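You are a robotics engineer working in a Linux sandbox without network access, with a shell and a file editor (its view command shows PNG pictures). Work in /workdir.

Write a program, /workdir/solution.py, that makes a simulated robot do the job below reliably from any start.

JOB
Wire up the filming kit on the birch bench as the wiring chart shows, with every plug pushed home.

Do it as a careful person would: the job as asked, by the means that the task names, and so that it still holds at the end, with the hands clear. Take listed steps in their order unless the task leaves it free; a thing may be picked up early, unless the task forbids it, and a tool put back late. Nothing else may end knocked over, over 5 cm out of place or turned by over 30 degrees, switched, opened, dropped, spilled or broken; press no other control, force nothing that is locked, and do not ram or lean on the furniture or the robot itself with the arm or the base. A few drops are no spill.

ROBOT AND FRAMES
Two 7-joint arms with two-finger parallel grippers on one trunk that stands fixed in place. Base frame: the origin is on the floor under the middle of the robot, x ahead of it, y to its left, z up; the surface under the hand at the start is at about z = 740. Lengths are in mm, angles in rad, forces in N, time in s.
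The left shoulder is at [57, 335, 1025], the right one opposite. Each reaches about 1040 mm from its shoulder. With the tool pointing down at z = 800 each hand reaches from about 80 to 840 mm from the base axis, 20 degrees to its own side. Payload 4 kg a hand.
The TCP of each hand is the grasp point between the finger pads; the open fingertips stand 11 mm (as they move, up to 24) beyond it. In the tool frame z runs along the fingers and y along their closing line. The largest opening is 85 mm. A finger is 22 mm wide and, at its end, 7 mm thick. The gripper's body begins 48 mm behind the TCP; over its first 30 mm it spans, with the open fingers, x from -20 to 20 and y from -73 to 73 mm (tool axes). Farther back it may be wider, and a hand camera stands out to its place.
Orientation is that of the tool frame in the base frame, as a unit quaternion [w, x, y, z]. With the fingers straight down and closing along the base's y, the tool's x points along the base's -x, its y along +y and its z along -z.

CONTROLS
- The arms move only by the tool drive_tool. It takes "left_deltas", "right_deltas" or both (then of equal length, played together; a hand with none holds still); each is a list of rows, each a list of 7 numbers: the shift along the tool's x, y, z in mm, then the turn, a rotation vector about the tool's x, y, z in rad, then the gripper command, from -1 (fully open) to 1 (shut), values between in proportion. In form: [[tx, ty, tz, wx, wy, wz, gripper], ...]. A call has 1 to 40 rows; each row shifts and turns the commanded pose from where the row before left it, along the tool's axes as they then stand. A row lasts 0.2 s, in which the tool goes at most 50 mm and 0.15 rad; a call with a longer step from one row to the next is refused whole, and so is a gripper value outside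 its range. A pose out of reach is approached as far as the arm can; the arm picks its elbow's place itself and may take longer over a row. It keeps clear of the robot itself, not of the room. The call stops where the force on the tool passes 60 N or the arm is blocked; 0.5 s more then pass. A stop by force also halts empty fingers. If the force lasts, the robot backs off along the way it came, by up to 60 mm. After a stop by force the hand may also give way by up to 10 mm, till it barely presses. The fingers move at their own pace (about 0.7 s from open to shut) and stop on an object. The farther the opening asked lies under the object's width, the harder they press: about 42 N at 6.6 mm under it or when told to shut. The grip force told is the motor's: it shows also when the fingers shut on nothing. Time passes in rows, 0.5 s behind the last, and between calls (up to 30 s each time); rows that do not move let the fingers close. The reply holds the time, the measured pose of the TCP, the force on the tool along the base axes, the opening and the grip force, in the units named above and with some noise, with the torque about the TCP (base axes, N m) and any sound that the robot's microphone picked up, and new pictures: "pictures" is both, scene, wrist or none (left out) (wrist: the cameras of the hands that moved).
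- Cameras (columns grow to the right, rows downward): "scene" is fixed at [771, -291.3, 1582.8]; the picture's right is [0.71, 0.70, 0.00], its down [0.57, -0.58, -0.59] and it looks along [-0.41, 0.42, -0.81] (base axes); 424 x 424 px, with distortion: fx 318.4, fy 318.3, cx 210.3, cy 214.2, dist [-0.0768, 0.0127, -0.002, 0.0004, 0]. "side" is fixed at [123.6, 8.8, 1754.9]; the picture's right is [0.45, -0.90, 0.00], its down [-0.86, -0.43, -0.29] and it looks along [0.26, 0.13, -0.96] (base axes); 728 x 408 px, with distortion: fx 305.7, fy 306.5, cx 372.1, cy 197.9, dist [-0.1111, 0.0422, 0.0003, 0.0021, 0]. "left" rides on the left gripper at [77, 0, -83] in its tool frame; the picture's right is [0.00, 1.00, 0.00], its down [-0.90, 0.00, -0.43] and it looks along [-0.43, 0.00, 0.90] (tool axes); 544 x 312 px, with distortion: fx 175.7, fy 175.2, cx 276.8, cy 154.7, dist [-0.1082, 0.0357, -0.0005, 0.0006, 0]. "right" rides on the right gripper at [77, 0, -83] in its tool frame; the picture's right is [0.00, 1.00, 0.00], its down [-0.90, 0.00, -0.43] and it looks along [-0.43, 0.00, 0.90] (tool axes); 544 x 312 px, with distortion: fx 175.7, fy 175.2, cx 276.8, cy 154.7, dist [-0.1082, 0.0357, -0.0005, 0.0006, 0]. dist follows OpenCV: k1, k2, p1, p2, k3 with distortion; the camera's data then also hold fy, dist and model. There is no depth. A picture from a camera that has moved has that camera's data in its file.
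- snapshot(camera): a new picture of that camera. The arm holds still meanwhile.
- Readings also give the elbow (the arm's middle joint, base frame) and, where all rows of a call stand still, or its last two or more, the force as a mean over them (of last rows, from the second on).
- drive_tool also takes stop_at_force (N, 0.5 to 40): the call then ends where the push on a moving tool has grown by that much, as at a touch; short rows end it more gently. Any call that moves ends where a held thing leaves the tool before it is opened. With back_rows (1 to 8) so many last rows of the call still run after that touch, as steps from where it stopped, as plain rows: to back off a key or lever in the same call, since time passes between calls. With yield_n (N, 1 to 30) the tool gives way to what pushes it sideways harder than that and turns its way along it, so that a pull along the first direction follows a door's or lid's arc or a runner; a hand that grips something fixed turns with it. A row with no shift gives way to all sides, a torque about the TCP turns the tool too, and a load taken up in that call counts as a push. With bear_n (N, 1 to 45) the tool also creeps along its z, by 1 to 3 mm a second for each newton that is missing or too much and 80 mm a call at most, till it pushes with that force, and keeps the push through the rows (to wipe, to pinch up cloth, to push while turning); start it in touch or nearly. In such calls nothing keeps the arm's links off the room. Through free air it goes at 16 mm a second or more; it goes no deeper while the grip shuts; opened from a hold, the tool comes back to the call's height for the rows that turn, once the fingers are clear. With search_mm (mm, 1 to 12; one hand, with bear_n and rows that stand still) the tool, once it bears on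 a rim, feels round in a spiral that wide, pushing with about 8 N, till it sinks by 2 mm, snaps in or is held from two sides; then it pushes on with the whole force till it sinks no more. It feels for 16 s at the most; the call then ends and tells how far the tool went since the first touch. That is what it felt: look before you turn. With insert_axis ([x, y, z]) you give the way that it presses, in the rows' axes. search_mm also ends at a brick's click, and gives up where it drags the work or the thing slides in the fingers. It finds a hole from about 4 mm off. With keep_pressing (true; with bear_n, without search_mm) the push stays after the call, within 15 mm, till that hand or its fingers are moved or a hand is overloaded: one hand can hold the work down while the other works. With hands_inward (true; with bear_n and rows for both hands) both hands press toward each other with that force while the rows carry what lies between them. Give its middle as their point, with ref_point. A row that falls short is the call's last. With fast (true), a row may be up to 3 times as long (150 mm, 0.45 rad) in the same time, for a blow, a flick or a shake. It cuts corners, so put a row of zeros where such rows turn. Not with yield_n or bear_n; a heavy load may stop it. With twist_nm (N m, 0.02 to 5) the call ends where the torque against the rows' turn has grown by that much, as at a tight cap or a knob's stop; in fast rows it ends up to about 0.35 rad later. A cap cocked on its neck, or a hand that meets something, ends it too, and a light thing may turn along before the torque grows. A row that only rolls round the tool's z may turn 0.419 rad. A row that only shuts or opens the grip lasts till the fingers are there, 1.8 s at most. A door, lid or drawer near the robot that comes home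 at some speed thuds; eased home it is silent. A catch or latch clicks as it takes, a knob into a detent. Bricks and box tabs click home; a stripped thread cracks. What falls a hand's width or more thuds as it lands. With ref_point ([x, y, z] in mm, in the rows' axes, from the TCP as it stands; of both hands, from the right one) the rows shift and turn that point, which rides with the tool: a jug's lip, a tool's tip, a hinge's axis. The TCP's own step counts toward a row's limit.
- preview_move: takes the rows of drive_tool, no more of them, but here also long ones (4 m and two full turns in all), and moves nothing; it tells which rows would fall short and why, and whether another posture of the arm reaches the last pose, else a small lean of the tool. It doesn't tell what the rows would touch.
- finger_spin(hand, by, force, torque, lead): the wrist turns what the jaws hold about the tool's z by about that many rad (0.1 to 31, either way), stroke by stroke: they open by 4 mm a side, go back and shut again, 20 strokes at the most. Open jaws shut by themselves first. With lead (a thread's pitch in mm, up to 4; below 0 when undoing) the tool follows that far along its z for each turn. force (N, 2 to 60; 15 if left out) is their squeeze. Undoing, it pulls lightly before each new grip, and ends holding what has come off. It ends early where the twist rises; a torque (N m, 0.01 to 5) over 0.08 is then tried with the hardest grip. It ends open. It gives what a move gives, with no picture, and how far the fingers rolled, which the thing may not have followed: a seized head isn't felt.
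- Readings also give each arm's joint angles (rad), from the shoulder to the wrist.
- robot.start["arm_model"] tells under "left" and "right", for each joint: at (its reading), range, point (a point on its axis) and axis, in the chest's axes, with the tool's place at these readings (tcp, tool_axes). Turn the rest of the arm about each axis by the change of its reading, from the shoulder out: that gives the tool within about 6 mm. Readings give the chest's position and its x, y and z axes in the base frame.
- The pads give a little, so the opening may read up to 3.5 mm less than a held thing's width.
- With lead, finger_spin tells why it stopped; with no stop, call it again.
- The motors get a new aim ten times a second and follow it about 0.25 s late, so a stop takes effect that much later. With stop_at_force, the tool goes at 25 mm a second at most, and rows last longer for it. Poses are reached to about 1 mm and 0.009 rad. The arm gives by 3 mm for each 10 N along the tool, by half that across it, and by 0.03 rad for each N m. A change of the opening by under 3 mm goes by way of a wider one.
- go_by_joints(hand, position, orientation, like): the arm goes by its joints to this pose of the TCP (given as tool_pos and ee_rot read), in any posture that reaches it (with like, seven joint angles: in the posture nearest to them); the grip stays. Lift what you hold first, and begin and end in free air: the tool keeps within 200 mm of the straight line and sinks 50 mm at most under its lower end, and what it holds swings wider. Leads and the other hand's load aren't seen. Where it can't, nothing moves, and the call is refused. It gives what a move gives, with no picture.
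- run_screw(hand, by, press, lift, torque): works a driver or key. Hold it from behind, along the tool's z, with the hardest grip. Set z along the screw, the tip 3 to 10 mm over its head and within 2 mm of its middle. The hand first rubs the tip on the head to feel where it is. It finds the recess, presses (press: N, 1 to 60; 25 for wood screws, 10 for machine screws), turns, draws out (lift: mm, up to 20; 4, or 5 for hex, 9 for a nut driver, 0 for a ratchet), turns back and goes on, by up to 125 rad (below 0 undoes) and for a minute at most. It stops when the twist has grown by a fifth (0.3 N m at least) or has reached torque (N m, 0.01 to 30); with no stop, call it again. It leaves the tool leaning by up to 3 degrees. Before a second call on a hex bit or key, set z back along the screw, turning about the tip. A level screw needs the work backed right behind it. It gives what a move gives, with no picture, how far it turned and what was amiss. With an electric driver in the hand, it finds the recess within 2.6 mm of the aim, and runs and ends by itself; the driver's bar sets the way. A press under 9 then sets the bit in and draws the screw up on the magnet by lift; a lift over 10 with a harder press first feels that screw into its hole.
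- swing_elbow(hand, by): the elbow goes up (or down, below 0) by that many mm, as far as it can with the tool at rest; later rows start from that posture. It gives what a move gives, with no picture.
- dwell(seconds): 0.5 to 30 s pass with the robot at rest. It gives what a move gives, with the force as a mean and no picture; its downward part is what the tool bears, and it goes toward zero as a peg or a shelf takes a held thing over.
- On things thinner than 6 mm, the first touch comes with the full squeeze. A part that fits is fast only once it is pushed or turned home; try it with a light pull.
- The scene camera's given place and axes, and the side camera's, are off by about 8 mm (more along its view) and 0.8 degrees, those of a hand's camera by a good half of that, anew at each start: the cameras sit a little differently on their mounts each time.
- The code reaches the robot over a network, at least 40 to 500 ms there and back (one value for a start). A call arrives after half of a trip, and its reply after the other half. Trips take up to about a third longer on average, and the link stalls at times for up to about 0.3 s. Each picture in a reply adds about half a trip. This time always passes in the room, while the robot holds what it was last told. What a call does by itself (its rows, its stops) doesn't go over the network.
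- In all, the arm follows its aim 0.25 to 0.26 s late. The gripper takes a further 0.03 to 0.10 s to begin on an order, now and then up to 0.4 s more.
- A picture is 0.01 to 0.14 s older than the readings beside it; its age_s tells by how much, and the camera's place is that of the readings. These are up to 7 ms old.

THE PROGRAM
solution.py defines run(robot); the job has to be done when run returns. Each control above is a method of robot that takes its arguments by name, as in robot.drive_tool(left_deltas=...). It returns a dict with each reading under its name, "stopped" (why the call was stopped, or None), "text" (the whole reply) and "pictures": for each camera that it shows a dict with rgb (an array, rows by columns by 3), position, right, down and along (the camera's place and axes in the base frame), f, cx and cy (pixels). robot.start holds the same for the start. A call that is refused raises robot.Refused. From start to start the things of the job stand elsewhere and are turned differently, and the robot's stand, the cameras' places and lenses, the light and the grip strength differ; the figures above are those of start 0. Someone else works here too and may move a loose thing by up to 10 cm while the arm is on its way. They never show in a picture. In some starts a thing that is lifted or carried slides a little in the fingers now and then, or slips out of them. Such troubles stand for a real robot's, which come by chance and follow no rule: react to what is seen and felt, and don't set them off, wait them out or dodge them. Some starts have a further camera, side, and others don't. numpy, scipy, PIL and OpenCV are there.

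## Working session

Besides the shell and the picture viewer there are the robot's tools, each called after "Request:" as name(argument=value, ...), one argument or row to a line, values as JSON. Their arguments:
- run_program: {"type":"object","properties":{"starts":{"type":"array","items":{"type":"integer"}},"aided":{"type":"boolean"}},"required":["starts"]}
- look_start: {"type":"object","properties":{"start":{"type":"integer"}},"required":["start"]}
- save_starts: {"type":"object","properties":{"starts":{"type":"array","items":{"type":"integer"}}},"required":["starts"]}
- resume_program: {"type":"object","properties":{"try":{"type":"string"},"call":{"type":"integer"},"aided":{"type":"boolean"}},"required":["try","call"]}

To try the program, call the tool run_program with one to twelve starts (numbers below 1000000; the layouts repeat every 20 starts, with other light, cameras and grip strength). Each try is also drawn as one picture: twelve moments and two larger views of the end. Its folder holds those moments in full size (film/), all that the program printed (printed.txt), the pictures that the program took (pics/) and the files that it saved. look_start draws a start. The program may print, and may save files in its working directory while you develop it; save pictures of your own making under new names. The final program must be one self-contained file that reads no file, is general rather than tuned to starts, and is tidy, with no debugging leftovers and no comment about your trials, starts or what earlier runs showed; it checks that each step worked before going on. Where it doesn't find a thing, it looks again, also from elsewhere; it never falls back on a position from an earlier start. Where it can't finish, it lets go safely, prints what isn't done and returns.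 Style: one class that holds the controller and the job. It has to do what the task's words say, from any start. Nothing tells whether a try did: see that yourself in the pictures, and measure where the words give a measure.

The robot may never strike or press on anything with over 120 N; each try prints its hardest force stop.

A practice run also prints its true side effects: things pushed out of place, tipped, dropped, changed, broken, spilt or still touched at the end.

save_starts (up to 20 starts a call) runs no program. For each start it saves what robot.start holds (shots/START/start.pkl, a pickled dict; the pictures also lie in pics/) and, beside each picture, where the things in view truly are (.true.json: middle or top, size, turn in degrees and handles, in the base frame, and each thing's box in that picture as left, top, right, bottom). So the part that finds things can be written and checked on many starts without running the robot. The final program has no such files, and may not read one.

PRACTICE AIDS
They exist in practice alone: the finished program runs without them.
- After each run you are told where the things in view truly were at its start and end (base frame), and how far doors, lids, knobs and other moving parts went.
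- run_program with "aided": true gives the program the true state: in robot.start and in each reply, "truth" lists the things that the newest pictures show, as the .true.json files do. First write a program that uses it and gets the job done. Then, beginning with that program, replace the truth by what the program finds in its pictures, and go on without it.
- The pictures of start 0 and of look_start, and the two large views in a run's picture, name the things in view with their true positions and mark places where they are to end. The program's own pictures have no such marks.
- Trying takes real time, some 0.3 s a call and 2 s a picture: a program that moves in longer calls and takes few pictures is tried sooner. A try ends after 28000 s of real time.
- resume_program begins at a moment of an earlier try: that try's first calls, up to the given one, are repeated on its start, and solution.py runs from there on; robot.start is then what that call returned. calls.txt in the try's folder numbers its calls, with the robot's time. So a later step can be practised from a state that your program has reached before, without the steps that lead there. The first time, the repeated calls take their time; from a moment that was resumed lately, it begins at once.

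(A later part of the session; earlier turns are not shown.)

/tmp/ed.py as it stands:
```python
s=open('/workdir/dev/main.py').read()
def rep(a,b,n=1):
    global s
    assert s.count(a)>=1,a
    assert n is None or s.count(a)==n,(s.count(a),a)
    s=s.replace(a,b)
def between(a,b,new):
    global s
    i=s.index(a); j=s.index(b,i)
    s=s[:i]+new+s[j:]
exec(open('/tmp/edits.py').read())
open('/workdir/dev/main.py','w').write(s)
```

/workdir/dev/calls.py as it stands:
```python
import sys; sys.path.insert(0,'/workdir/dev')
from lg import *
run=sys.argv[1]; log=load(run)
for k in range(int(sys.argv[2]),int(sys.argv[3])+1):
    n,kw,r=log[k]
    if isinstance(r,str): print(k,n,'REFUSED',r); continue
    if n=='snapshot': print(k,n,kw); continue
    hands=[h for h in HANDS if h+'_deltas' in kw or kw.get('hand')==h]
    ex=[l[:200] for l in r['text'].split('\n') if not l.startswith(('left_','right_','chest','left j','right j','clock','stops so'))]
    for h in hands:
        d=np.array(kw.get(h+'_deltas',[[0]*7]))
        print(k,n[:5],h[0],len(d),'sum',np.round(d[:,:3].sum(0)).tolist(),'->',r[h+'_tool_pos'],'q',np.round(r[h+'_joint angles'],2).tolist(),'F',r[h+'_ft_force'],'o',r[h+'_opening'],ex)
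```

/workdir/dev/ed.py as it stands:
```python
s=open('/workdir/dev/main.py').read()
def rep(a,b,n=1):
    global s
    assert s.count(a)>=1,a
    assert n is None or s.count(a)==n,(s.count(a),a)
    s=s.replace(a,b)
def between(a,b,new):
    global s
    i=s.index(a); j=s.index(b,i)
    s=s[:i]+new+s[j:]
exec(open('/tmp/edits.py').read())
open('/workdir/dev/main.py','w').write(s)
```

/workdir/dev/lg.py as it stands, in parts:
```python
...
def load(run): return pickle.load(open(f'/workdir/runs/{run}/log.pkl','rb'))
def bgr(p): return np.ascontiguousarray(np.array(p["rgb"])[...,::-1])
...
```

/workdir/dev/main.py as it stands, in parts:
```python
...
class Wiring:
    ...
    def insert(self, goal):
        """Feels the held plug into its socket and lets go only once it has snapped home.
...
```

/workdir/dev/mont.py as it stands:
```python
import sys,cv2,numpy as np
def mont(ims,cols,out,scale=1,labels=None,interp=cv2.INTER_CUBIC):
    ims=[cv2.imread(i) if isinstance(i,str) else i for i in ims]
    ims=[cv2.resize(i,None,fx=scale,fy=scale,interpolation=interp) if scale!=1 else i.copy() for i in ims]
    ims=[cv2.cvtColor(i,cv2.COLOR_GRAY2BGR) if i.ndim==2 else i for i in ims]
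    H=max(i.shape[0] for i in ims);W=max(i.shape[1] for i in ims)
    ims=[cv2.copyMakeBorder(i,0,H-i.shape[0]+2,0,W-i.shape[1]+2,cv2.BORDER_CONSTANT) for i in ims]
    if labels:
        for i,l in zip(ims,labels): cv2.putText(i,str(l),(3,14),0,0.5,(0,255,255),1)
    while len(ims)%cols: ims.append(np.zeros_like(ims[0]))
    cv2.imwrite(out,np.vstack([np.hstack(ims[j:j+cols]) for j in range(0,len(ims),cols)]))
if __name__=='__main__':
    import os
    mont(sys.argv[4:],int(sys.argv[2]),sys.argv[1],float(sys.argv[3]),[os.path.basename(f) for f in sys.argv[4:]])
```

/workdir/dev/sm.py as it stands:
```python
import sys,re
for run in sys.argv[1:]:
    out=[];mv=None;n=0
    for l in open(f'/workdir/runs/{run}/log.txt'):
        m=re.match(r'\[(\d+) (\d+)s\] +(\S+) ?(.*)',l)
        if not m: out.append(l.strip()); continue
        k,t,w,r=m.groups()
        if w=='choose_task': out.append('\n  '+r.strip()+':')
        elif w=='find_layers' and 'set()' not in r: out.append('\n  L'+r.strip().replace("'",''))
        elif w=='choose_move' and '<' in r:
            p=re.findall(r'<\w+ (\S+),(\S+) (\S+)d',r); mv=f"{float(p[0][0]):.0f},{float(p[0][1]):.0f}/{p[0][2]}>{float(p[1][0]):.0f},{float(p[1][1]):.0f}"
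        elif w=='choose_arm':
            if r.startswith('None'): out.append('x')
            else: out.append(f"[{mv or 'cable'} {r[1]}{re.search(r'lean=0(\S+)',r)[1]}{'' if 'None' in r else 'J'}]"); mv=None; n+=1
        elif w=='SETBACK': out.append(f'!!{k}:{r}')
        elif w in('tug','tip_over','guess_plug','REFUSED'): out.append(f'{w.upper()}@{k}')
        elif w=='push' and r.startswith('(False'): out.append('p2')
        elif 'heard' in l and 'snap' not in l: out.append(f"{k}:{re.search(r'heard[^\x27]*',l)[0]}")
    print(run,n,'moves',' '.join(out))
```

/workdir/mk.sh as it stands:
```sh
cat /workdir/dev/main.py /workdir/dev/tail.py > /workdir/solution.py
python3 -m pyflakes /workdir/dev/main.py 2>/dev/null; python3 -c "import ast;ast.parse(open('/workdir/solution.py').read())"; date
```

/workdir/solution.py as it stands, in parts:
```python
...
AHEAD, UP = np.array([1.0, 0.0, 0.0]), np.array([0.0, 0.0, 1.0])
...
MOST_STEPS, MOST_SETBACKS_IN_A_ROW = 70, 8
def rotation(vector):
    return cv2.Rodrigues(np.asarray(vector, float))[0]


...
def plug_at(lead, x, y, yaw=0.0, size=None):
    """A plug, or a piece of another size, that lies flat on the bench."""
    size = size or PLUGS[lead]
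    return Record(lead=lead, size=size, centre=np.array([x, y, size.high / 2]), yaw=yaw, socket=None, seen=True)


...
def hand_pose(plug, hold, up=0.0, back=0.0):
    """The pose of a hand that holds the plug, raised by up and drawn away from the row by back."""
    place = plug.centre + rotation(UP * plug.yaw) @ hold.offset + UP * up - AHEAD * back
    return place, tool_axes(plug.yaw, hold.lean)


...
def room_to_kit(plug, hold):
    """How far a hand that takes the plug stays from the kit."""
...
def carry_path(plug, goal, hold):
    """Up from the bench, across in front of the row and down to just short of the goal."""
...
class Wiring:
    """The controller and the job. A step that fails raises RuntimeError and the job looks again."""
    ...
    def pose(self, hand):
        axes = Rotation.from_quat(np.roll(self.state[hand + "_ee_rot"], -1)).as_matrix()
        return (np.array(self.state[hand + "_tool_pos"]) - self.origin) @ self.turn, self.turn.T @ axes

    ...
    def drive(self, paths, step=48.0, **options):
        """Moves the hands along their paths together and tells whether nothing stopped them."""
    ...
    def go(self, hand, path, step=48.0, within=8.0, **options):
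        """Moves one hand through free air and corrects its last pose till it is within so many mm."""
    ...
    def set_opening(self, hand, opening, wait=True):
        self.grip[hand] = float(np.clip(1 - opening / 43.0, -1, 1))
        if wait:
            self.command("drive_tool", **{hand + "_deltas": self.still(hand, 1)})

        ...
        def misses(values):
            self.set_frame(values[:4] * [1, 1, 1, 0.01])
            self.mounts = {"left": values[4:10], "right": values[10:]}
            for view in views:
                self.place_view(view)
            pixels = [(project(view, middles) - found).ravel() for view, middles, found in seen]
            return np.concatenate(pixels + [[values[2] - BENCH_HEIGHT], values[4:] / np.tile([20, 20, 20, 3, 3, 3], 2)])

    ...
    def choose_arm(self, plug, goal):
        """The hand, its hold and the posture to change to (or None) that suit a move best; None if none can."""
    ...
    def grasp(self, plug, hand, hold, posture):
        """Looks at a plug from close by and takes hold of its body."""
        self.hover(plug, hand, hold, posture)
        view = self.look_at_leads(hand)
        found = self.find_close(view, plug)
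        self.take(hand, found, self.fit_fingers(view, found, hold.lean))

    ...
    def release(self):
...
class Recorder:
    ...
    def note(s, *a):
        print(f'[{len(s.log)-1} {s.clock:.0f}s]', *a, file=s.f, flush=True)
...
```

View /workdir/v/a.png

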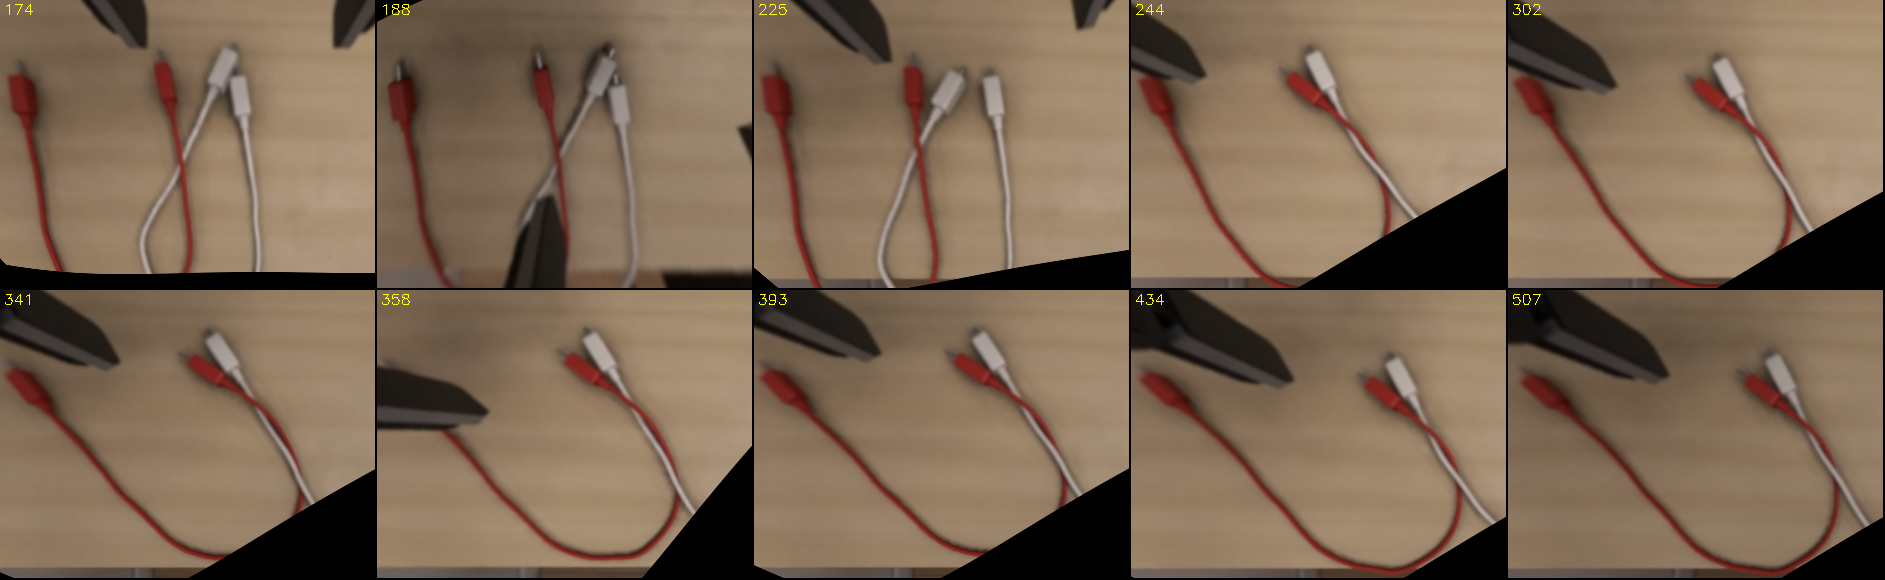

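```bash
cd /workdir && cat > /tmp/edits.py <<'E'
between('    def take(self','        self.set_opening(hand, 0)\n','''    def reach_around(self, hand, plug, hold):
        """Feels its way down around a plug or a piece of cable.

        Where a neighbour is in their way, the fingers come down ahead or behind and shove it aside.
        """
        for shift in (0.0, 18.0, 38.0, -38.0):
            landing = copy(plug)
            landing.centre = plug.centre + shift * rotation(UP * plug.yaw)[:, 0]
            if shift and room_to_kit(landing, hold) < 1:
                continue
            self.go(hand, [hand_pose(landing, hold, 40), hand_pose(landing, hold, 15)], step=5.0, within=0.7, stop_at_force=8.0)
            self.drive({hand: [hand_pose(landing, hold)]}, step=4.0, stop_at_force=7.0)
            if self.pose(hand)[0][2] < hand_pose(landing, hold, 4.0)[0][2]:
                if shift:
                    self.drive({hand: [hand_pose(plug, hold)]}, step=4.0, stop_at_force=7.0)
                return
        raise RuntimeError(f"something is in the way beside the {plug.lead} lead")

    def take(self, hand, plug, hold):
        self.set_opening(hand, hold.opening)
        self.reach_around(hand, plug, hold)
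''')
rep("from contextlib import suppress\n","from contextlib import suppress\nfrom copy import copy\n")
rep('''        raise RuntimeError(f"the {plug.lead} cable can't be gripped anywhere")''','''        self.misses.clear()
        raise RuntimeError(f"the {plug.lead} cable can't be gripped anywhere")''')
rep("MOST_STEPS, MOST_SETBACKS_IN_A_ROW = 70, 8","MOST_STEPS, MOST_SETBACKS_IN_A_ROW = 90, 12")
E
python3 dev/ed.py && cat > dev/t_beside.py <<'E'

# ---------------- dev test: plugs dropped right beside others
_carry = Wiring.carry
def carry(self, plug, goal, arm):
    n = self.__dict__.setdefault('beside', Counter())
    if not goal.socket and n[plug.lead] < 1:
        others = [p for l, ps in self.plugs.items() if l != plug.lead for p in ps if not p.socket and p.centre[0] < -55 and abs(p.yaw) < 0.6]
        mate = [p for p in self.plugs[plug.lead] if p is not plug][0]
        for o in sorted(others, key=lambda p: np.linalg.norm(p.centre - goal.centre))[:3]:
            side = np.sign(mate.centre[1] - o.centre[1])
            c = o.centre + rotation(UP * o.yaw)[:, 1] * side * ((o.size.wide + plug.size.wide) / 2 + 1.5)
            g = plug_at(plug.lead, c[0], c[1], o.yaw)
            if not 60 < np.linalg.norm(g.centre - mate.centre) < 270: continue
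            a = self.choose_arm(plug, g)
            if not a: continue
            n[plug.lead] += 1
            self.grasp(plug, *a)
            self.go(a[0], carry_path(self.held.plug, g, self.held.hold), step=25.0, within=1.0)
            self.robot.note('BESIDE', plug.lead, o.lead)
            self.release()
            return
    return _carry(self, plug, goal, arm)
Wiring.carry = carry
E
sh mk.sh && cat dev/t_beside.py >> solution.py
```

```text
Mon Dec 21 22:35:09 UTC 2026
```

Request:
run_program(
  starts=[13,7,0],
)

```text
start 13: the program ran to its end; ended at 1135 s after 591 calls; force stops 0; side effects: none; picture: runs/018_start13/film.png
truly, at the start (base frame, mm): red lead middle [379.0, 331.0, 743.0]; red plug middle [489.0, 404.0, 746.0], turned -82.0 degrees; red plug middle [499.0, 291.0, 746.0], turned -78.0 degrees; white lead middle [377.0, 248.0, 743.0]; white plug middle [507.0, 246.0, 746.0], turned -116.0 degrees; white plug middle [451.0, 148.0, 746.0], turned -116.0 degrees; blue lead middle [436.0, -23.0, 743.0]; blue plug middle [529.0, 62.0, 746.0], turned -74.0 degrees; blue plug middle [561.0, -46.0, 746.0], turned -74.0 degrees; yellow lead middle [501.0, -149.0, 742.0]; yellow plug middle [616.0, -96.0, 745.0], turned -92.0 degrees; yellow plug middle [613.0, -208.0, 745.0], turned -92.0 degrees
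truly, at the end (base frame, mm): red lead middle [555.0, 100.0, 756.0]; red plug middle [652.0, 204.0, 770.0], turned -89.0 degrees; red plug middle [652.0, 75.0, 770.0], turned -89.0 degrees; white lead middle [569.0, -65.0, 759.0]; white plug middle [649.0, -72.0, 770.0], turned -91.0 degrees; white plug middle [650.0, -174.0, 770.0], turned -91.0 degrees; blue lead middle [537.0, 332.0, 757.0]; blue plug middle [649.0, 383.0, 771.0], turned -90.0 degrees; blue plug middle [649.0, 288.0, 771.0], turned -90.0 degrees; yellow lead middle [541.0, 72.0, 757.0]; yellow plug middle [649.0, 162.0, 771.0], turned -90.0 degrees; yellow plug middle [649.0, -16.0, 771.0], turned -90.0 degrees; wiring chart middle [937.0, 153.0, 978.0], turned -91.0 degrees
Setback: the right hand was stopped on its way.
Setback: the white plug did not snap into hub 12 V.
Setback: the left hand was stopped on its way.
All four leads are plugged in as the chart shows.

start 7: the program ran to its end; ended at 2903 s after 1560 calls; force stops 0; side effects: none; picture: runs/018_start7/film.png
truly, at the start (base frame, mm): red lead middle [416.0, 393.0, 743.0]; red plug middle [545.0, 387.0, 746.0], turned -118.0 degrees; red plug middle [492.0, 289.0, 746.0], turned -118.0 degrees; white lead middle [400.0, 190.0, 743.0]; white plug middle [513.0, 248.0, 746.0], turned -89.0 degrees; white plug middle [515.0, 136.0, 746.0], turned -89.0 degrees; blue lead middle [345.0, 13.0, 743.0]; blue plug middle [468.0, 41.0, 746.0], turned -103.0 degrees; blue plug middle [443.0, -68.0, 746.0], turned -103.0 degrees; yellow lead middle [363.0, -177.0, 742.0]; yellow plug middle [483.0, -137.0, 745.0], turned -98.0 degrees; yellow plug middle [468.0, -248.0, 745.0], turned -98.0 degrees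; wiring chart middle [832.0, 101.0, 978.0], turned -91.0 degrees
truly, at the end (base frame, mm): red lead middle [454.0, 91.0, 756.0]; red plug middle [552.0, 25.0, 770.0], turned -90.0 degrees; red plug middle [551.0, 154.0, 769.0], turned -89.0 degrees; white lead middle [448.0, -142.0, 758.0]; white plug middle [550.0, -225.0, 771.0], turned -90.0 degrees; white plug middle [550.0, -123.0, 769.0], turned -116.0 degrees; blue lead middle [384.0, 328.0, 750.0]; blue plug middle [546.0, 339.0, 769.0], turned -108.0 degrees; blue plug middle [401.0, 227.0, 757.0], turned -146.0 degrees; yellow lead middle [441.0, 23.0, 756.0]; yellow plug middle [549.0, 112.0, 771.0], turned -90.0 degrees; yellow plug middle [549.0, -67.0, 771.0], turned -91.0 degrees; wiring chart middle [832.0, 101.0, 978.0], turned -91.0 degrees
Setback: the fingers missed the blue lead.
Setback: the fingers missed the blue lead.
Setback: the fingers missed the blue lead.
Setback: the blue plug has turned.
Setback: the left hand was stopped on its way.
Setback: the fingers missed the blue lead.
Setback: the blue cable can't be gripped anywhere.
Setback: the left hand was stopped on its way.
Setback: the fingers missed the blue lead.
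Setback: the fingers missed the blue lead.
Setback: the fingers missed the blue lead.
Setback: the blue cable can't be gripped anywhere.
Setback: the fingers missed the blue lead.
Setback: the fingers missed the blue lead.
Setback: the fingers missed the blue lead.
Setback: the fingers missed the blue lead.
Setback: the fingers missed the blue lead.
Setback: the fingers missed the blue lead.
Setback: the blue cable can't be gripped anywhere.
Setback: the fingers missed the blue lead.
Setback: the fingers missed the blue lead.
Setback: the fingers missed the blue lead.
Setback: the fingers missed the blue lead.
Setback: the fingers missed the blue lead.
Not done: the blue lead is not home in camera VIDEO.

start 0: the program ran to its end; ended at 1128 s after 596 calls; force stops 0; side effects: none; picture: runs/018_start0/film.png
truly, at the start (base frame, mm): red lead middle [372.0, 325.0, 743.0]; red plug middle [449.0, 428.0, 746.0], turned -62.0 degrees; red plug middle [501.0, 329.0, 746.0], turned -62.0 degrees; white lead middle [300.0, 89.0, 743.0]; white plug middle [406.0, 157.0, 746.0], turned -82.0 degrees; white plug middle [420.0, 47.0, 746.0], turned -87.0 degrees; blue lead middle [296.0, 69.0, 744.0]; blue plug middle [420.0, 95.0, 746.0], turned -104.0 degrees; blue plug middle [392.0, -13.0, 746.0], turned -104.0 degrees; yellow lead middle [310.0, -149.0, 742.0]; yellow plug middle [412.0, -75.0, 745.0], turned -80.0 degrees; yellow plug middle [431.0, -185.0, 745.0], turned -80.0 degrees; wiring chart middle [787.0, 158.0, 978.0], turned -89.0 degrees
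truly, at the end (base frame, mm): red lead middle [387.0, 138.0, 758.0]; red plug middle [502.0, 75.0, 770.0], turned 90.0 degrees; red plug middle [502.0, 204.0, 770.0], turned 90.0 degrees; white lead middle [387.0, -122.0, 756.0]; white plug middle [500.0, -73.0, 771.0], turned -90.0 degrees; white plug middle [500.0, -175.0, 771.0], turned -90.0 degrees; blue lead middle [387.0, 333.0, 757.0]; blue plug middle [499.0, 383.0, 770.0], turned -90.0 degrees; blue plug middle [499.0, 288.0, 771.0], turned -90.0 degrees; yellow lead middle [391.0, 71.0, 760.0]; yellow plug middle [499.0, -17.0, 771.0], turned 90.0 degrees; yellow plug middle [499.0, 162.0, 771.0], turned 90.0 degrees; wiring chart middle [787.0, 158.0, 978.0], turned -89.0 degrees
All four leads are plugged in as the chart shows.
```

```bash
cd /workdir && python3 dev/sm.py 018_start7 018_start13 018_start0; grep -E "BESIDE|heard: (pop|thud)|left the tool" runs/018_start*/log.txt | cut -c1-150
```

```text
018_start7 89 moves 
  (blue (160 290)): [-120,158/-10>-85,205 l.00] [cable l.00] [-74,106/-10>-85,180 l.00] !!46:the fingers missed the blue lead 
  (blue (160 290)): [-72,106/-10>-85,180 l.00] !!65:the fingers missed the blue lead REFUSED@68 
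  (blue (160 290)): [cable l.00] TUG@93 [-74,108/-10>-85,180 l.00] !!108:the fingers missed the blue lead 
  (red (635 770)): [-21,614/-30>-85,755 l.45J] x [-75,518/-40>-85,655 l.00J] 
  (white (450 580)): [-48,472/0>-85,580 l.00] [cable l.00] [-80,358/30>-85,530 l.00] [-134,424/-70>-60,455 l.00J] 
  (blue None): [cable l.00] TUG@245 [-188,326/40>-85,380 l.00] [-86,124/-40>-85,305 r.00] [-80,380/0>-15,559 l.15] [-75,309/-40>-15,463 l.15] 
  (yellow (160 290)): [-80,88/-10>-85,255 l.00] [-94,-12/-50>-85,180 r.00] x 
  (white None): [-58,454/0>-85,305 l.00] 376:heard: pop, pop [-87,306/-10>-85,130 l.00] [-78,132/-10>-15,0 r.15J] [-160,256/90>-15,102 l.15] p2 p2 p2 
  L{(blue, yellow)} 
  (blue None): [cable l.30] TUG@464 [-116,286/50>-85,405 l.00] [-20,183/20>-85,305 l.30] [-124,336/40>-15,559 l.15] [-48,178/-40>-15,463 l.15] !!525:the blue plug has turned 
  (blue None): [-48,178/-40>-15,463 l.15] !!540:the left hand was stopped on its way 541:heard: pop 
  (white None): [-21,44/-10>-85,-45 r.15J] 560:heard: pop [-78,-52/-20>-15,0 r.15J] 
  L{(blue, yellow)} 
  (blue None): [-158,140/30>-85,280 l.00] 605:heard: pop TIP_OVER@608 [-156,225/40>-85,280 l.00] TIP_OVER@623 [cable l.30J] TUG@642 [-52,380/-50>-15,559 l.15J] [-118,309/10>-15,463 l.15] TIP_OVER@679 [cable l.00] TUG@696 [-86,396/50>-15,463 l.15] TIP_OVER@713 [-46,380/40>-15,463 l.15] TIP_OVER@729 [-81,320/10>-15,463 l.15] TIP_OVER@744 
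  (white None): [-16,42/-10>-85,-45 r.30J] [-80,-46/-20>-15,0 r.15J] 
  (yellow None): [-92,168/20>-15,158 l.15] [-82,237/-10>-15,337 r.15] 
  (red None): [-82,654/10>-160,555 l.00J] [-86,752/20>-85,630 l.15] [-153,552/-30>-15,379 l.15] [-78,624/40>-15,250 l.15] p2 [cable l.15] p2 [cable l.15] !!936:the fingers missed the blue lead GUESS_PLUG@950 
  (blue None): x [cable l.00J] TUG@967 [cable l.00] TUG@985 !!988:the blue cable can't be gripped anywhere 
  (blue None): [cable l.00] !!995:the left hand was stopped on its way 
  (blue None): [cable l.00] TUG@1012 [-98,366/40>-15,463 l.15] TIP_OVER@1029 [-166,561/50>-15,463 l.15] TIP_OVER@1044 [-112,536/80>-15,463 l.15] TIP_OVER@1059 [-130,644/70>-15,463 l.15] TIP_OVER@1074 [-99,630/50>-15,463 l.15] TIP_OVER@1091 [-66,680/30>-15,463 l.15] TIP_OVER@1107 [-160,651/10>-15,463 l.15] TIP_OVER@1122 [-165,604/10>-15,463 l.15J] TIP_OVER@1140 [-138,567/30>-15,463 l.15] TIP_OVER@1155 [-142,519/30>-15,463 l.15] TIP_OVER@1170 [-104,484/40>-15,463 l.15] TIP_OVER@1187 [-104,537/50>-15,463 l.15] TIP_OVER@1204 [-153,564/30>-15,463 l.15J] TIP_OVER@1222 [-165,508/20>-15,463 l.15] TIP_OVER@1238 [-153,566/30>-15,463 l.15] TIP_OVER@1253 [-162,506/20>-15,463 l.15] TIP_OVER@1270 [-106,598/50>-15,463 l.15] !!1284:the fingers missed the blue lead 
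  (blue None): [-106,596/50>-15,463 l.15] !!1299:the fingers missed the blue lead 
  (blue None): [cable l.00] TUG@1318 [-162,554/40>-15,463 l.15] !!1330:the fingers missed the blue lead 
  (blue None): x x x x !!1334:the blue cable can't be gripped anywhere 
  (blue None): [-160,549/40>-15,463 l.15] !!1346:the fingers missed the blue lead 
  (blue None): [-158,543/30>-15,463 l.15J] !!1361:the fingers missed the blue lead 
  (blue None): x x [cable l.00] TUG@1381 [-158,540/30>-15,463 l.15] !!1393:the fingers missed the blue lead 
  (blue None): [-156,536/30>-15,463 l.15] !!1408:the fingers missed the blue lead 
  (blue None): [-156,531/20>-15,463 l.15] !!1421:the fingers missed the blue lead 
  (blue None): [cable l.00] TUG@1441 [-156,526/20>-15,463 l.15] !!1453:the fingers missed the blue lead 
  (blue None): !!1457:the blue cable can't be gripped anywhere 
  (blue None): [-154,524/20>-15,463 l.15] !!1471:the fingers missed the blue lead 
  (blue None): [-156,519/20>-15,463 l.15] !!1483:the fingers missed the blue lead 
  (blue None): x [cable l.00] TUG@1501 [-158,518/20>-15,463 l.15] TIP_OVER@1518 [-160,464/10>-15,463 l.15] !!1532:the fingers missed the blue lead 
  (blue None): [-160,458/0>-15,463 l.15] !!1545:the fingers missed the blue lead 
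  (blue None): [-160,454/0>-15,463 l.15] !!1559:the fingers missed the blue lead
018_start13 29 moves 
  L{(red, white)} 
  (blue (635 770)): [-134,238/20>-85,380 l.00] [cable r.00] [-216,314/10>-85,405 l.00] [-129,162/-50>-85,330 r.15] [-87,400/0>-85,580 l.00] [-78,333/-40>-85,505 l.00] [-81,584/10>-85,730 l.00J] [-72,508/-30>-85,655 l.00J] 
  L{(red, white)} 
  (yellow (-180 -55)): [-52,-33/0>-85,-145 r.00] [-45,74/20>-85,-70 r.00J] 
  L{(red, white)} 
  (white None): [-225,310/-30>-85,180 r.00] [-138,438/30>-85,255 l.00] x [-102,194/-20>-15,0 r.30] 262:heard: thud !!262:the right hand was stopped on its way 
  L{(red, white), (white, red)} 
  (white None): [-86,171/-20>-15,0 r.30] [-24,268/20>-85,180 l.15] [cable r.15] [-69,-64/-40>-15,102 r.15] p2 p2 p2 p2 p2 p2 !!336:the white plug did not snap into hub 12 V 
  (white None): [-70,80/-10>-15,102 l.15] 
  (red None): [-184,267/60>-15,379 l.15] [cable l.00] TUG@407 [-94,194/70>-15,250 l.15] p2 p2 
  (blue None): [-81,656/10>-15,463 l.15J] [-81,724/50>-15,559 l.15] 465:heard: thud !!465:the left hand was stopped on its way 
  (blue None): [-48,699/40>-15,559 l.15] 
  (yellow None): [-98,-46/-10>-160,55 r.00] [-82,-144/-20>-160,-20 r.00] [-156,63/10>-60,305 l.00] [-152,21/-70>-15,158 r.15] [-57,302/20>-15,337 l.15]
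018_start0 31 moves 
  L{(blue, white)} 
  (red (635 770)): [cable l.00] TUG@33 [-66,604/30>-85,730 l.00J] [cable l.00] [-102,447/50>-85,630 l.00] [-84,632/0>-85,755 l.00J] [-160,592/-80>-85,655 l.00J] 
  (blue None): [-92,272/-10>-85,455 l.00] [cable l.00] [-104,309/0>-85,455 l.00] [-120,174/-50>-60,330 r.00] [-78,456/20>-15,559 l.15] [-57,333/-20>-15,463 l.15] 
  (yellow (-180 -55)): [-82,-9/10>-85,-145 r.00J] [cable r.00J] [-100,114/-50>-85,-70 r.00J] [-82,-68/0>-85,-170 r.00J] 
  (white None): [-93,225/10>-85,105 l.00] REFUSED@306 [-122,369/50>-85,255 l.00] x [-78,106/-20>-15,0 l.15] [-80,254/40>-15,102 l.15] 
  (red None): [-82,658/-20>-85,405 l.00J] [-75,717/50>-85,605 l.00] [-84,410/-40>-85,330 l.00] [-82,608/40>-85,405 l.00] [-84,332/-10>-15,250 r.15] [-81,406/20>-15,379 l.15] p2 
  (yellow None): [-164,-58/80>-85,55 r.00J] [-76,-130/-20>-85,-45 r.00J] [-81,57/10>-160,230 l.00] [-96,-33/-40>-15,158 r.15] [-153,232/30>-15,337 l.15]
runs/018_start0/log.txt:[49 80s] BESIDE red white
runs/018_start0/log.txt:[130 270s] BESIDE blue white
runs/018_start0/log.txt:[236 444s] BESIDE yellow white
runs/018_start13/log.txt:[34 76s] BESIDE blue white
runs/018_start13/log.txt:[262 560s]     drive_tool {} ['heard: thud', 'stopped in row 11 (right hand): the held thing left the tool; the commanded pos
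runs/018_start13/log.txt:[306 636s] BESIDE white yellow
runs/018_start13/log.txt:[465 930s]     drive_tool {} ['heard: thud', 'stopped in row 11 (left hand): the held thing left the tool; the commanded pose
runs/018_start7/log.txt:[30 51s] BESIDE blue yellow
runs/018_start7/log.txt:[178 473s] BESIDE white blue
runs/018_start7/log.txt:[376 811s]     drive_tool {} ['heard: pop, pop']
runs/018_start7/log.txt:[540 1101s]     drive_tool {} ['stopped in row 2 (left hand): the held thing left the tool; the commanded pose is now the meas
runs/018_start7/log.txt:[541 1104s]     drive_tool {} ['heard: pop']
runs/018_start7/log.txt:[560 1138s]     drive_tool {} ['heard: pop']
runs/018_start7/log.txt:[605 1217s]     drive_tool {} ['heard: pop']
```

View /workdir/runs/018_start7/film.png

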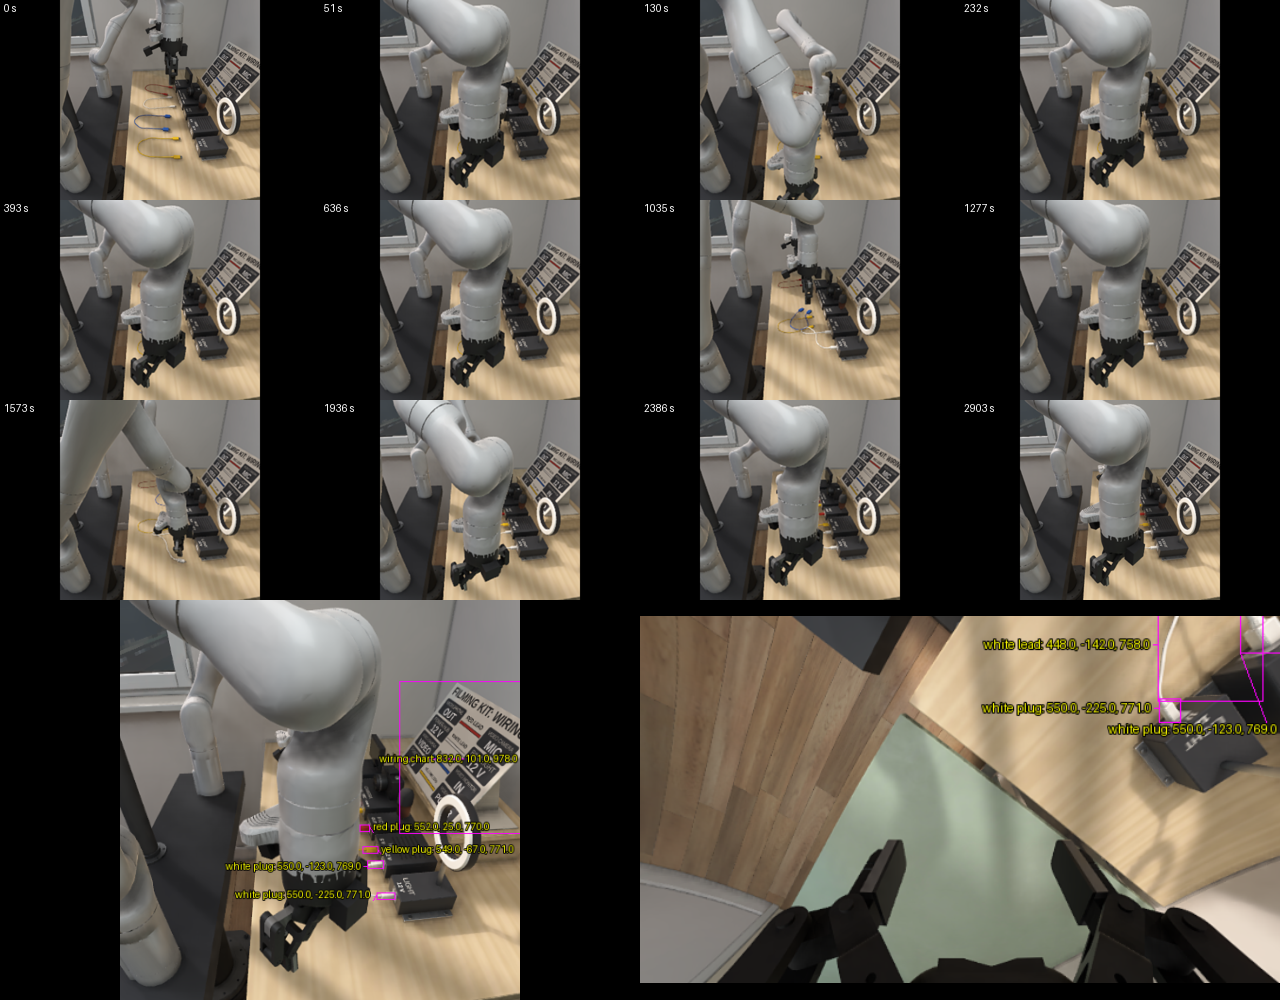

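```bash
cd /workdir && cat > /tmp/a.py <<'E'
import sys; sys.path.insert(0,'/workdir/dev')
from lg import *
log=load('018_start7')
ks=[[i for i in range(k-25,k+1) if log[i][0]=='snapshot'][-1] for k in (46,108,608,623,679,713,1044,1074,1122,1204,1284,1545)]
ims=[bgr(log[k][2]['pictures'][log[k][1]['camera']])[0:240,130:430] for k in ks]
mont(ims,4,'/workdir/v/a.png',1.6,ks)
E
python3 /tmp/a.py; awk -F'[][ ]' '($2>=30 && $2<=66) || ($2>=1030 && $2<=1062)|| ($2>=1272 && $2<=1300)' runs/018_start7/log.txt | cut -c1-220 | grep -v "survey\|choose"; python3 dev/calls.py 018_start7 1036 1044 | cut -c1-210;  python3 dev/calls.py 018_start7 40 46 | cut -c1-210; python3 dev/calls.py 018_start7 1281 1284 | cut -c1-210
```

```text
[30 51s] BESIDE blue yellow
[40 68s] fit_outline 0.09 
[40 68s] fit_outline 0.30 
[40 68s] find_close <blue -76.1,107.7 -7d score=0.96> 
[40 68s] fit_fingers {lean=0.00 offset=[-9.0, 0.0, 23.0] opening=35.00} 
[46 78s] SETBACK the fingers missed the blue lead
[52 102s]     go_by_joints {'hand': 'right'} []
[55 122s]     go_by_joints {'hand': 'right'} []
[56 122s] find_layers set() 
[59 130s] fit_outline 0.10 
[59 130s] fit_outline 0.35 
[59 130s] find_close <blue -76.4,107.9 -7d score=0.97> 
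[59 130s] fit_fingers {lean=0.00 offset=[-9.0, 0.0, 23.0] opening=35.00} 
[65 141s] SETBACK the fingers missed the blue lead
[1035 2051s] fit_outline 0.39 
[1035 2051s] fit_outline 0.14 
[1035 2051s] find_close <blue -161.7,564.5 50d> 
[1035 2051s] fit_fingers {lean=0.15 offset=[-5.39, 0.0, 19.87] opening=26.00} 
[1040 2059s] take None open 12.0 F [-0.2, 0.2, 0.0] {lean=0.15 offset=[-4.66, -0.0, 19.2] opening=26.00}
[1040 2059s] nearest_spot <blue -160.0,505.0 0d> 
[1044 2069s] tip_over None 
[1050 2079s] fit_outline 0.14 
[1050 2079s] fit_outline 0.12 
[1050 2079s] find_close <blue -115.9,542.5 91d> 
[1050 2079s] fit_fingers {lean=0.15 offset=[-5.39, 0.0, 19.87] opening=26.00} 
[1055 2088s] take None open 12.0 F [0.2, -0.2, -1.3] {lean=0.15 offset=[-5.03, 0.0, 19.9] opening=26.00}
[1055 2088s] nearest_spot <blue -85.0,605.0 0d> 
[1059 2099s] tip_over None 
[1276 2478s] fit_outline 0.16 
[1276 2478s] fit_outline 0.25 
[1276 2478s] find_close <blue -105.7,600.5 55d score=0.91> 
[1276 2478s] fit_fingers {lean=0.15 offset=[-5.39, 0.0, 24.37] opening=35.00} 
[1284 2489s] SETBACK the fingers missed the blue lead
[1291 2499s] fit_outline 0.21 
[1291 2499s] fit_outline 0.22 
[1291 2499s] find_close <blue -106.0,598.9 57d score=0.88> 
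[1291 2499s] fit_fingers {lean=0.15 offset=[-5.39, 0.0, 24.37] opening=35.00} 
[1299 2510s] SETBACK the fingers missed the blue lead
1036 drive l 1 sum [0.0, 0.0, 0.0] -> [388.4, 324.6, 825.9] q [-0.01, 0.41, -0.18, 2.28, 0.48, 0.44, 1.68] F [0.0, -0.3, -0.1] o 25.4 []
1037 drive l 10 sum [-8.0, -2.0, 42.0] -> [398.0, 334.8, 786.4] q [0.04, 0.52, -0.07, 2.3, 0.59, 0.28, 1.61] F [-0.2, 0.0, -1.0] o 25.4 []
1038 drive l 1 sum [-0.0, -1.0, 1.0] -> [399.2, 334.7, 785.8] q [0.04, 0.52, -0.07, 2.29, 0.59, 0.28, 1.61] F [0.8, -0.1, -0.2] o 25.4 []
1039 drive l 4 sum [3.0, -0.0, 15.0] -> [399.7, 334.7, 769.7] q [0.07, 0.57, -0.03, 2.29, 0.62, 0.24, 1.59] F [0.1, -0.2, 0.8] o 25.4 []
1040 drive l 1 sum [0.0, 0.0, 0.0] -> [399.8, 334.8, 769.8] q [0.08, 0.57, -0.02, 2.29, 0.62, 0.24, 1.58] F [-0.2, 0.2, 0.0] o 12.0 []
1041 drive l 15 sum [21.0, -64.0, -37.0] -> [400.0, 263.6, 798.0] q [0.68, 0.84, -0.12, 1.98, 0.87, 1.08, 1.69] F [0.1, -0.4, -0.7] o 12.0 []
1042 drive l 8 sum [3.0, -20.0, 22.0] -> [400.2, 265.8, 768.7] q [0.69, 0.9, -0.11, 1.99, 0.92, 1.01, 1.62] F [-1.5, -0.1, 0.5] o 12.0 []
1043 drive l 1 sum [0.0, 0.0, 0.0] -> [400.3, 265.7, 768.7] q [0.69, 0.9, -0.11, 1.99, 0.92, 1.01, 1.62] F [-0.3, -0.8, 0.5] o 17.7 []
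1044 drive l 12 sum [-8.0, 50.0, -58.0] -> [401.1, 279.5, 840.0] q [-0.23, 0.41, -0.51, 2.26, 0.57, 0.44, 2.4] F [-1.4, -0.2, -0.7] o 17.7 []
40 snapshot {'camera': 'left'}
41 drive l 1 sum [0.0, 0.0, 0.0] -> [485.0, -119.6, 824.4] q [0.53, 1.03, -0.66, 1.09, 0.6, 1.2, 2.15] F [0.0, 0.4, 0.1] o 34.8 []
42 drive l 10 sum [5.0, 2.0, 40.0] -> [478.7, -118.7, 783.6] q [0.54, 1.07, -0.64, 1.14, 0.62, 1.11, 2.09] F [0.1, -0.6, 0.1] o 34.8 []
43 drive l 1 sum [-1.0, 2.0, -0.0] -> [480.1, -116.5, 784.2] q [0.54, 1.07, -0.64, 1.15, 0.62, 1.11, 2.08] F [-0.5, 0.0, -0.2] o 34.8 []
44 drive l 4 sum [-0.0, -1.0, 15.0] -> [480.3, -117.5, 772.8] q [0.54, 1.09, -0.63, 1.15, 0.63, 1.09, 2.08] F [-0.7, -0.8, 4.1] o 34.8 []
45 drive l 1 sum [0.0, 0.0, 0.0] -> [482.0, -117.7, 775.9] q [0.54, 1.08, -0.63, 1.14, 0.63, 1.1, 2.08] F [-0.1, 1.5, 9.2] o 0.0 []
46 drive l 1 sum [0.0, 0.0, 0.0] -> [481.8, -117.6, 775.8] q [0.54, 1.08, -0.63, 1.14, 0.63, 1.1, 2.08] F [-0.5, 0.3, 0.7] o 34.5 []
1281 drive l 1 sum [-0.0, -1.0, -0.0] -> [456.0, 369.9, 785.7] q [-0.21, 0.61, -0.28, 2.1, 0.69, 0.46, 1.55] F [-0.4, -0.2, -0.2] o 33.9 []
1282 drive l 4 sum [2.0, 1.0, 15.0] -> [456.0, 370.4, 770.4] q [-0.19, 0.65, -0.24, 2.11, 0.73, 0.41, 1.52] F [0.2, 0.2, 0.5] o 34.6 []
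1283 drive l 1 sum [0.0, 0.0, 0.0] -> [455.8, 370.7, 770.7] q [-0.19, 0.65, -0.24, 2.11, 0.73, 0.41, 1.52] F [0.8, 0.4, 0.0] o 12.2 []
1284 drive l 1 sum [0.0, 0.0, 0.0] -> [455.7, 370.7, 770.6] q [-0.19, 0.65, -0.24, 2.11, 0.73, 0.41, 1.52] F [0.1, 0.5, 0.6] o 35.0 []
```

View /workdir/v/a.png

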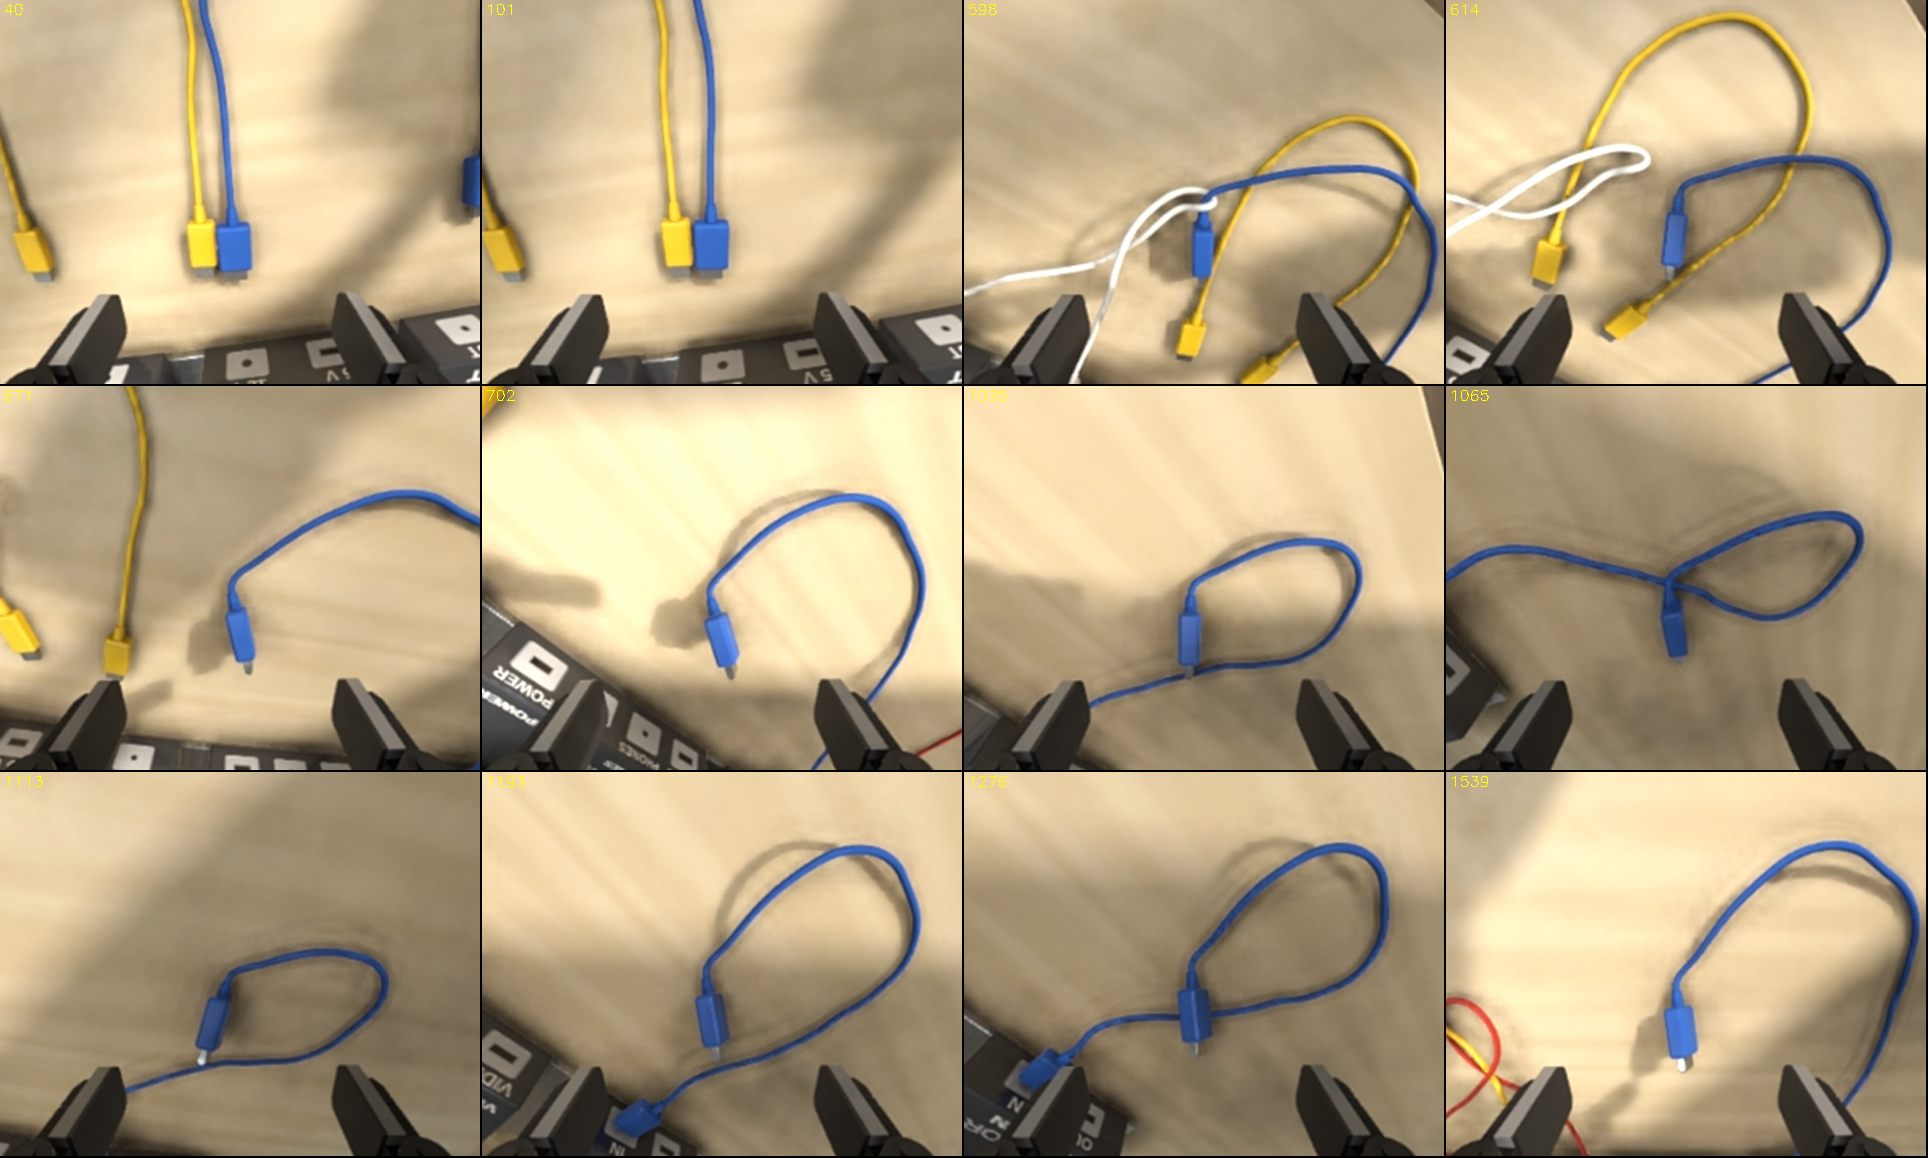

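```bash
cd /workdir && grep -m1 -H "find_layers" runs/01[2-8]_*/log.txt | grep -v "set()" | cut -c1-120; cat dev/plans.py
```

```text
runs/012_start40/log.txt:[20 49s] find_layers {('blue', 'white')} 
runs/014_start25/log.txt:[21 52s] find_layers {('blue', 'white')} 
runs/015_start32/log.txt:[25 63s] find_layers {('red', 'white')} 
runs/015_start33/log.txt:[24 56s] find_layers {('red', 'white')} 
runs/015_start34/log.txt:[23 46s] find_layers {('blue', 'yellow')} 
runs/015_start38/log.txt:[20 59s] find_layers {('white', 'blue')} 
runs/017_start13/log.txt:[23 53s] find_layers {('red', 'white')} 
runs/018_start0/log.txt:[20 29s] find_layers {('blue', 'white')} 
runs/018_start13/log.txt:[23 52s] find_layers {('red', 'white')} 
import sys,re; sys.path.insert(0,'/workdir/dev')
from lg import *
import pickle,heapq,main
from t2 import setup
D=pickle.load(open('dev/ds.pkl','rb'))
LAY={0:[('blue','white')],5:[('blue','white')],3:[('blue','white')],15:[('blue','white')],4:[('white','blue')],8:[('white','blue')],11:[('white','blue')],18:[('white','blue')],12:[('red','white')],13:[('red','white')],9:[('blue','yellow')],14:[('blue','yellow')]}
def full(start,choices,reached):
    order,seen=count(),set(); q=[(0.,next(order),(),start)]
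    while q:
        t,_,p,s=heapq.heappop(q)
        if reached(s): return p
        if s not in seen:
            seen.add(s)
            for c,a,n in choices(s): heapq.heappush(q,(t+c,next(order),p+((a,c),),n))
for i in range(1,21):
    f,w,views=setup(i); w.set_frame(D[i]['rail']); w.mounts=D[i]['mount']
    vs=[]
    for f.k in (6,7): vs.append(w.look_at_leads(f.log[f.k]['hand']))
    w.read_views(vs); w.find_layers=lambda l:set(LAY.get(i%20,[]))
    main.cheapest_start=full
    print(i,' '.join(l[0]+str(sorted(round(p.centre[1]) for p in ps)) for l,ps in w.plugs.items()),'|',' '.join(f"{a[0][0]}{'' if not a[1] else a[1][0]}:{c:.0f}" for a,c in w.choose_task()))
```

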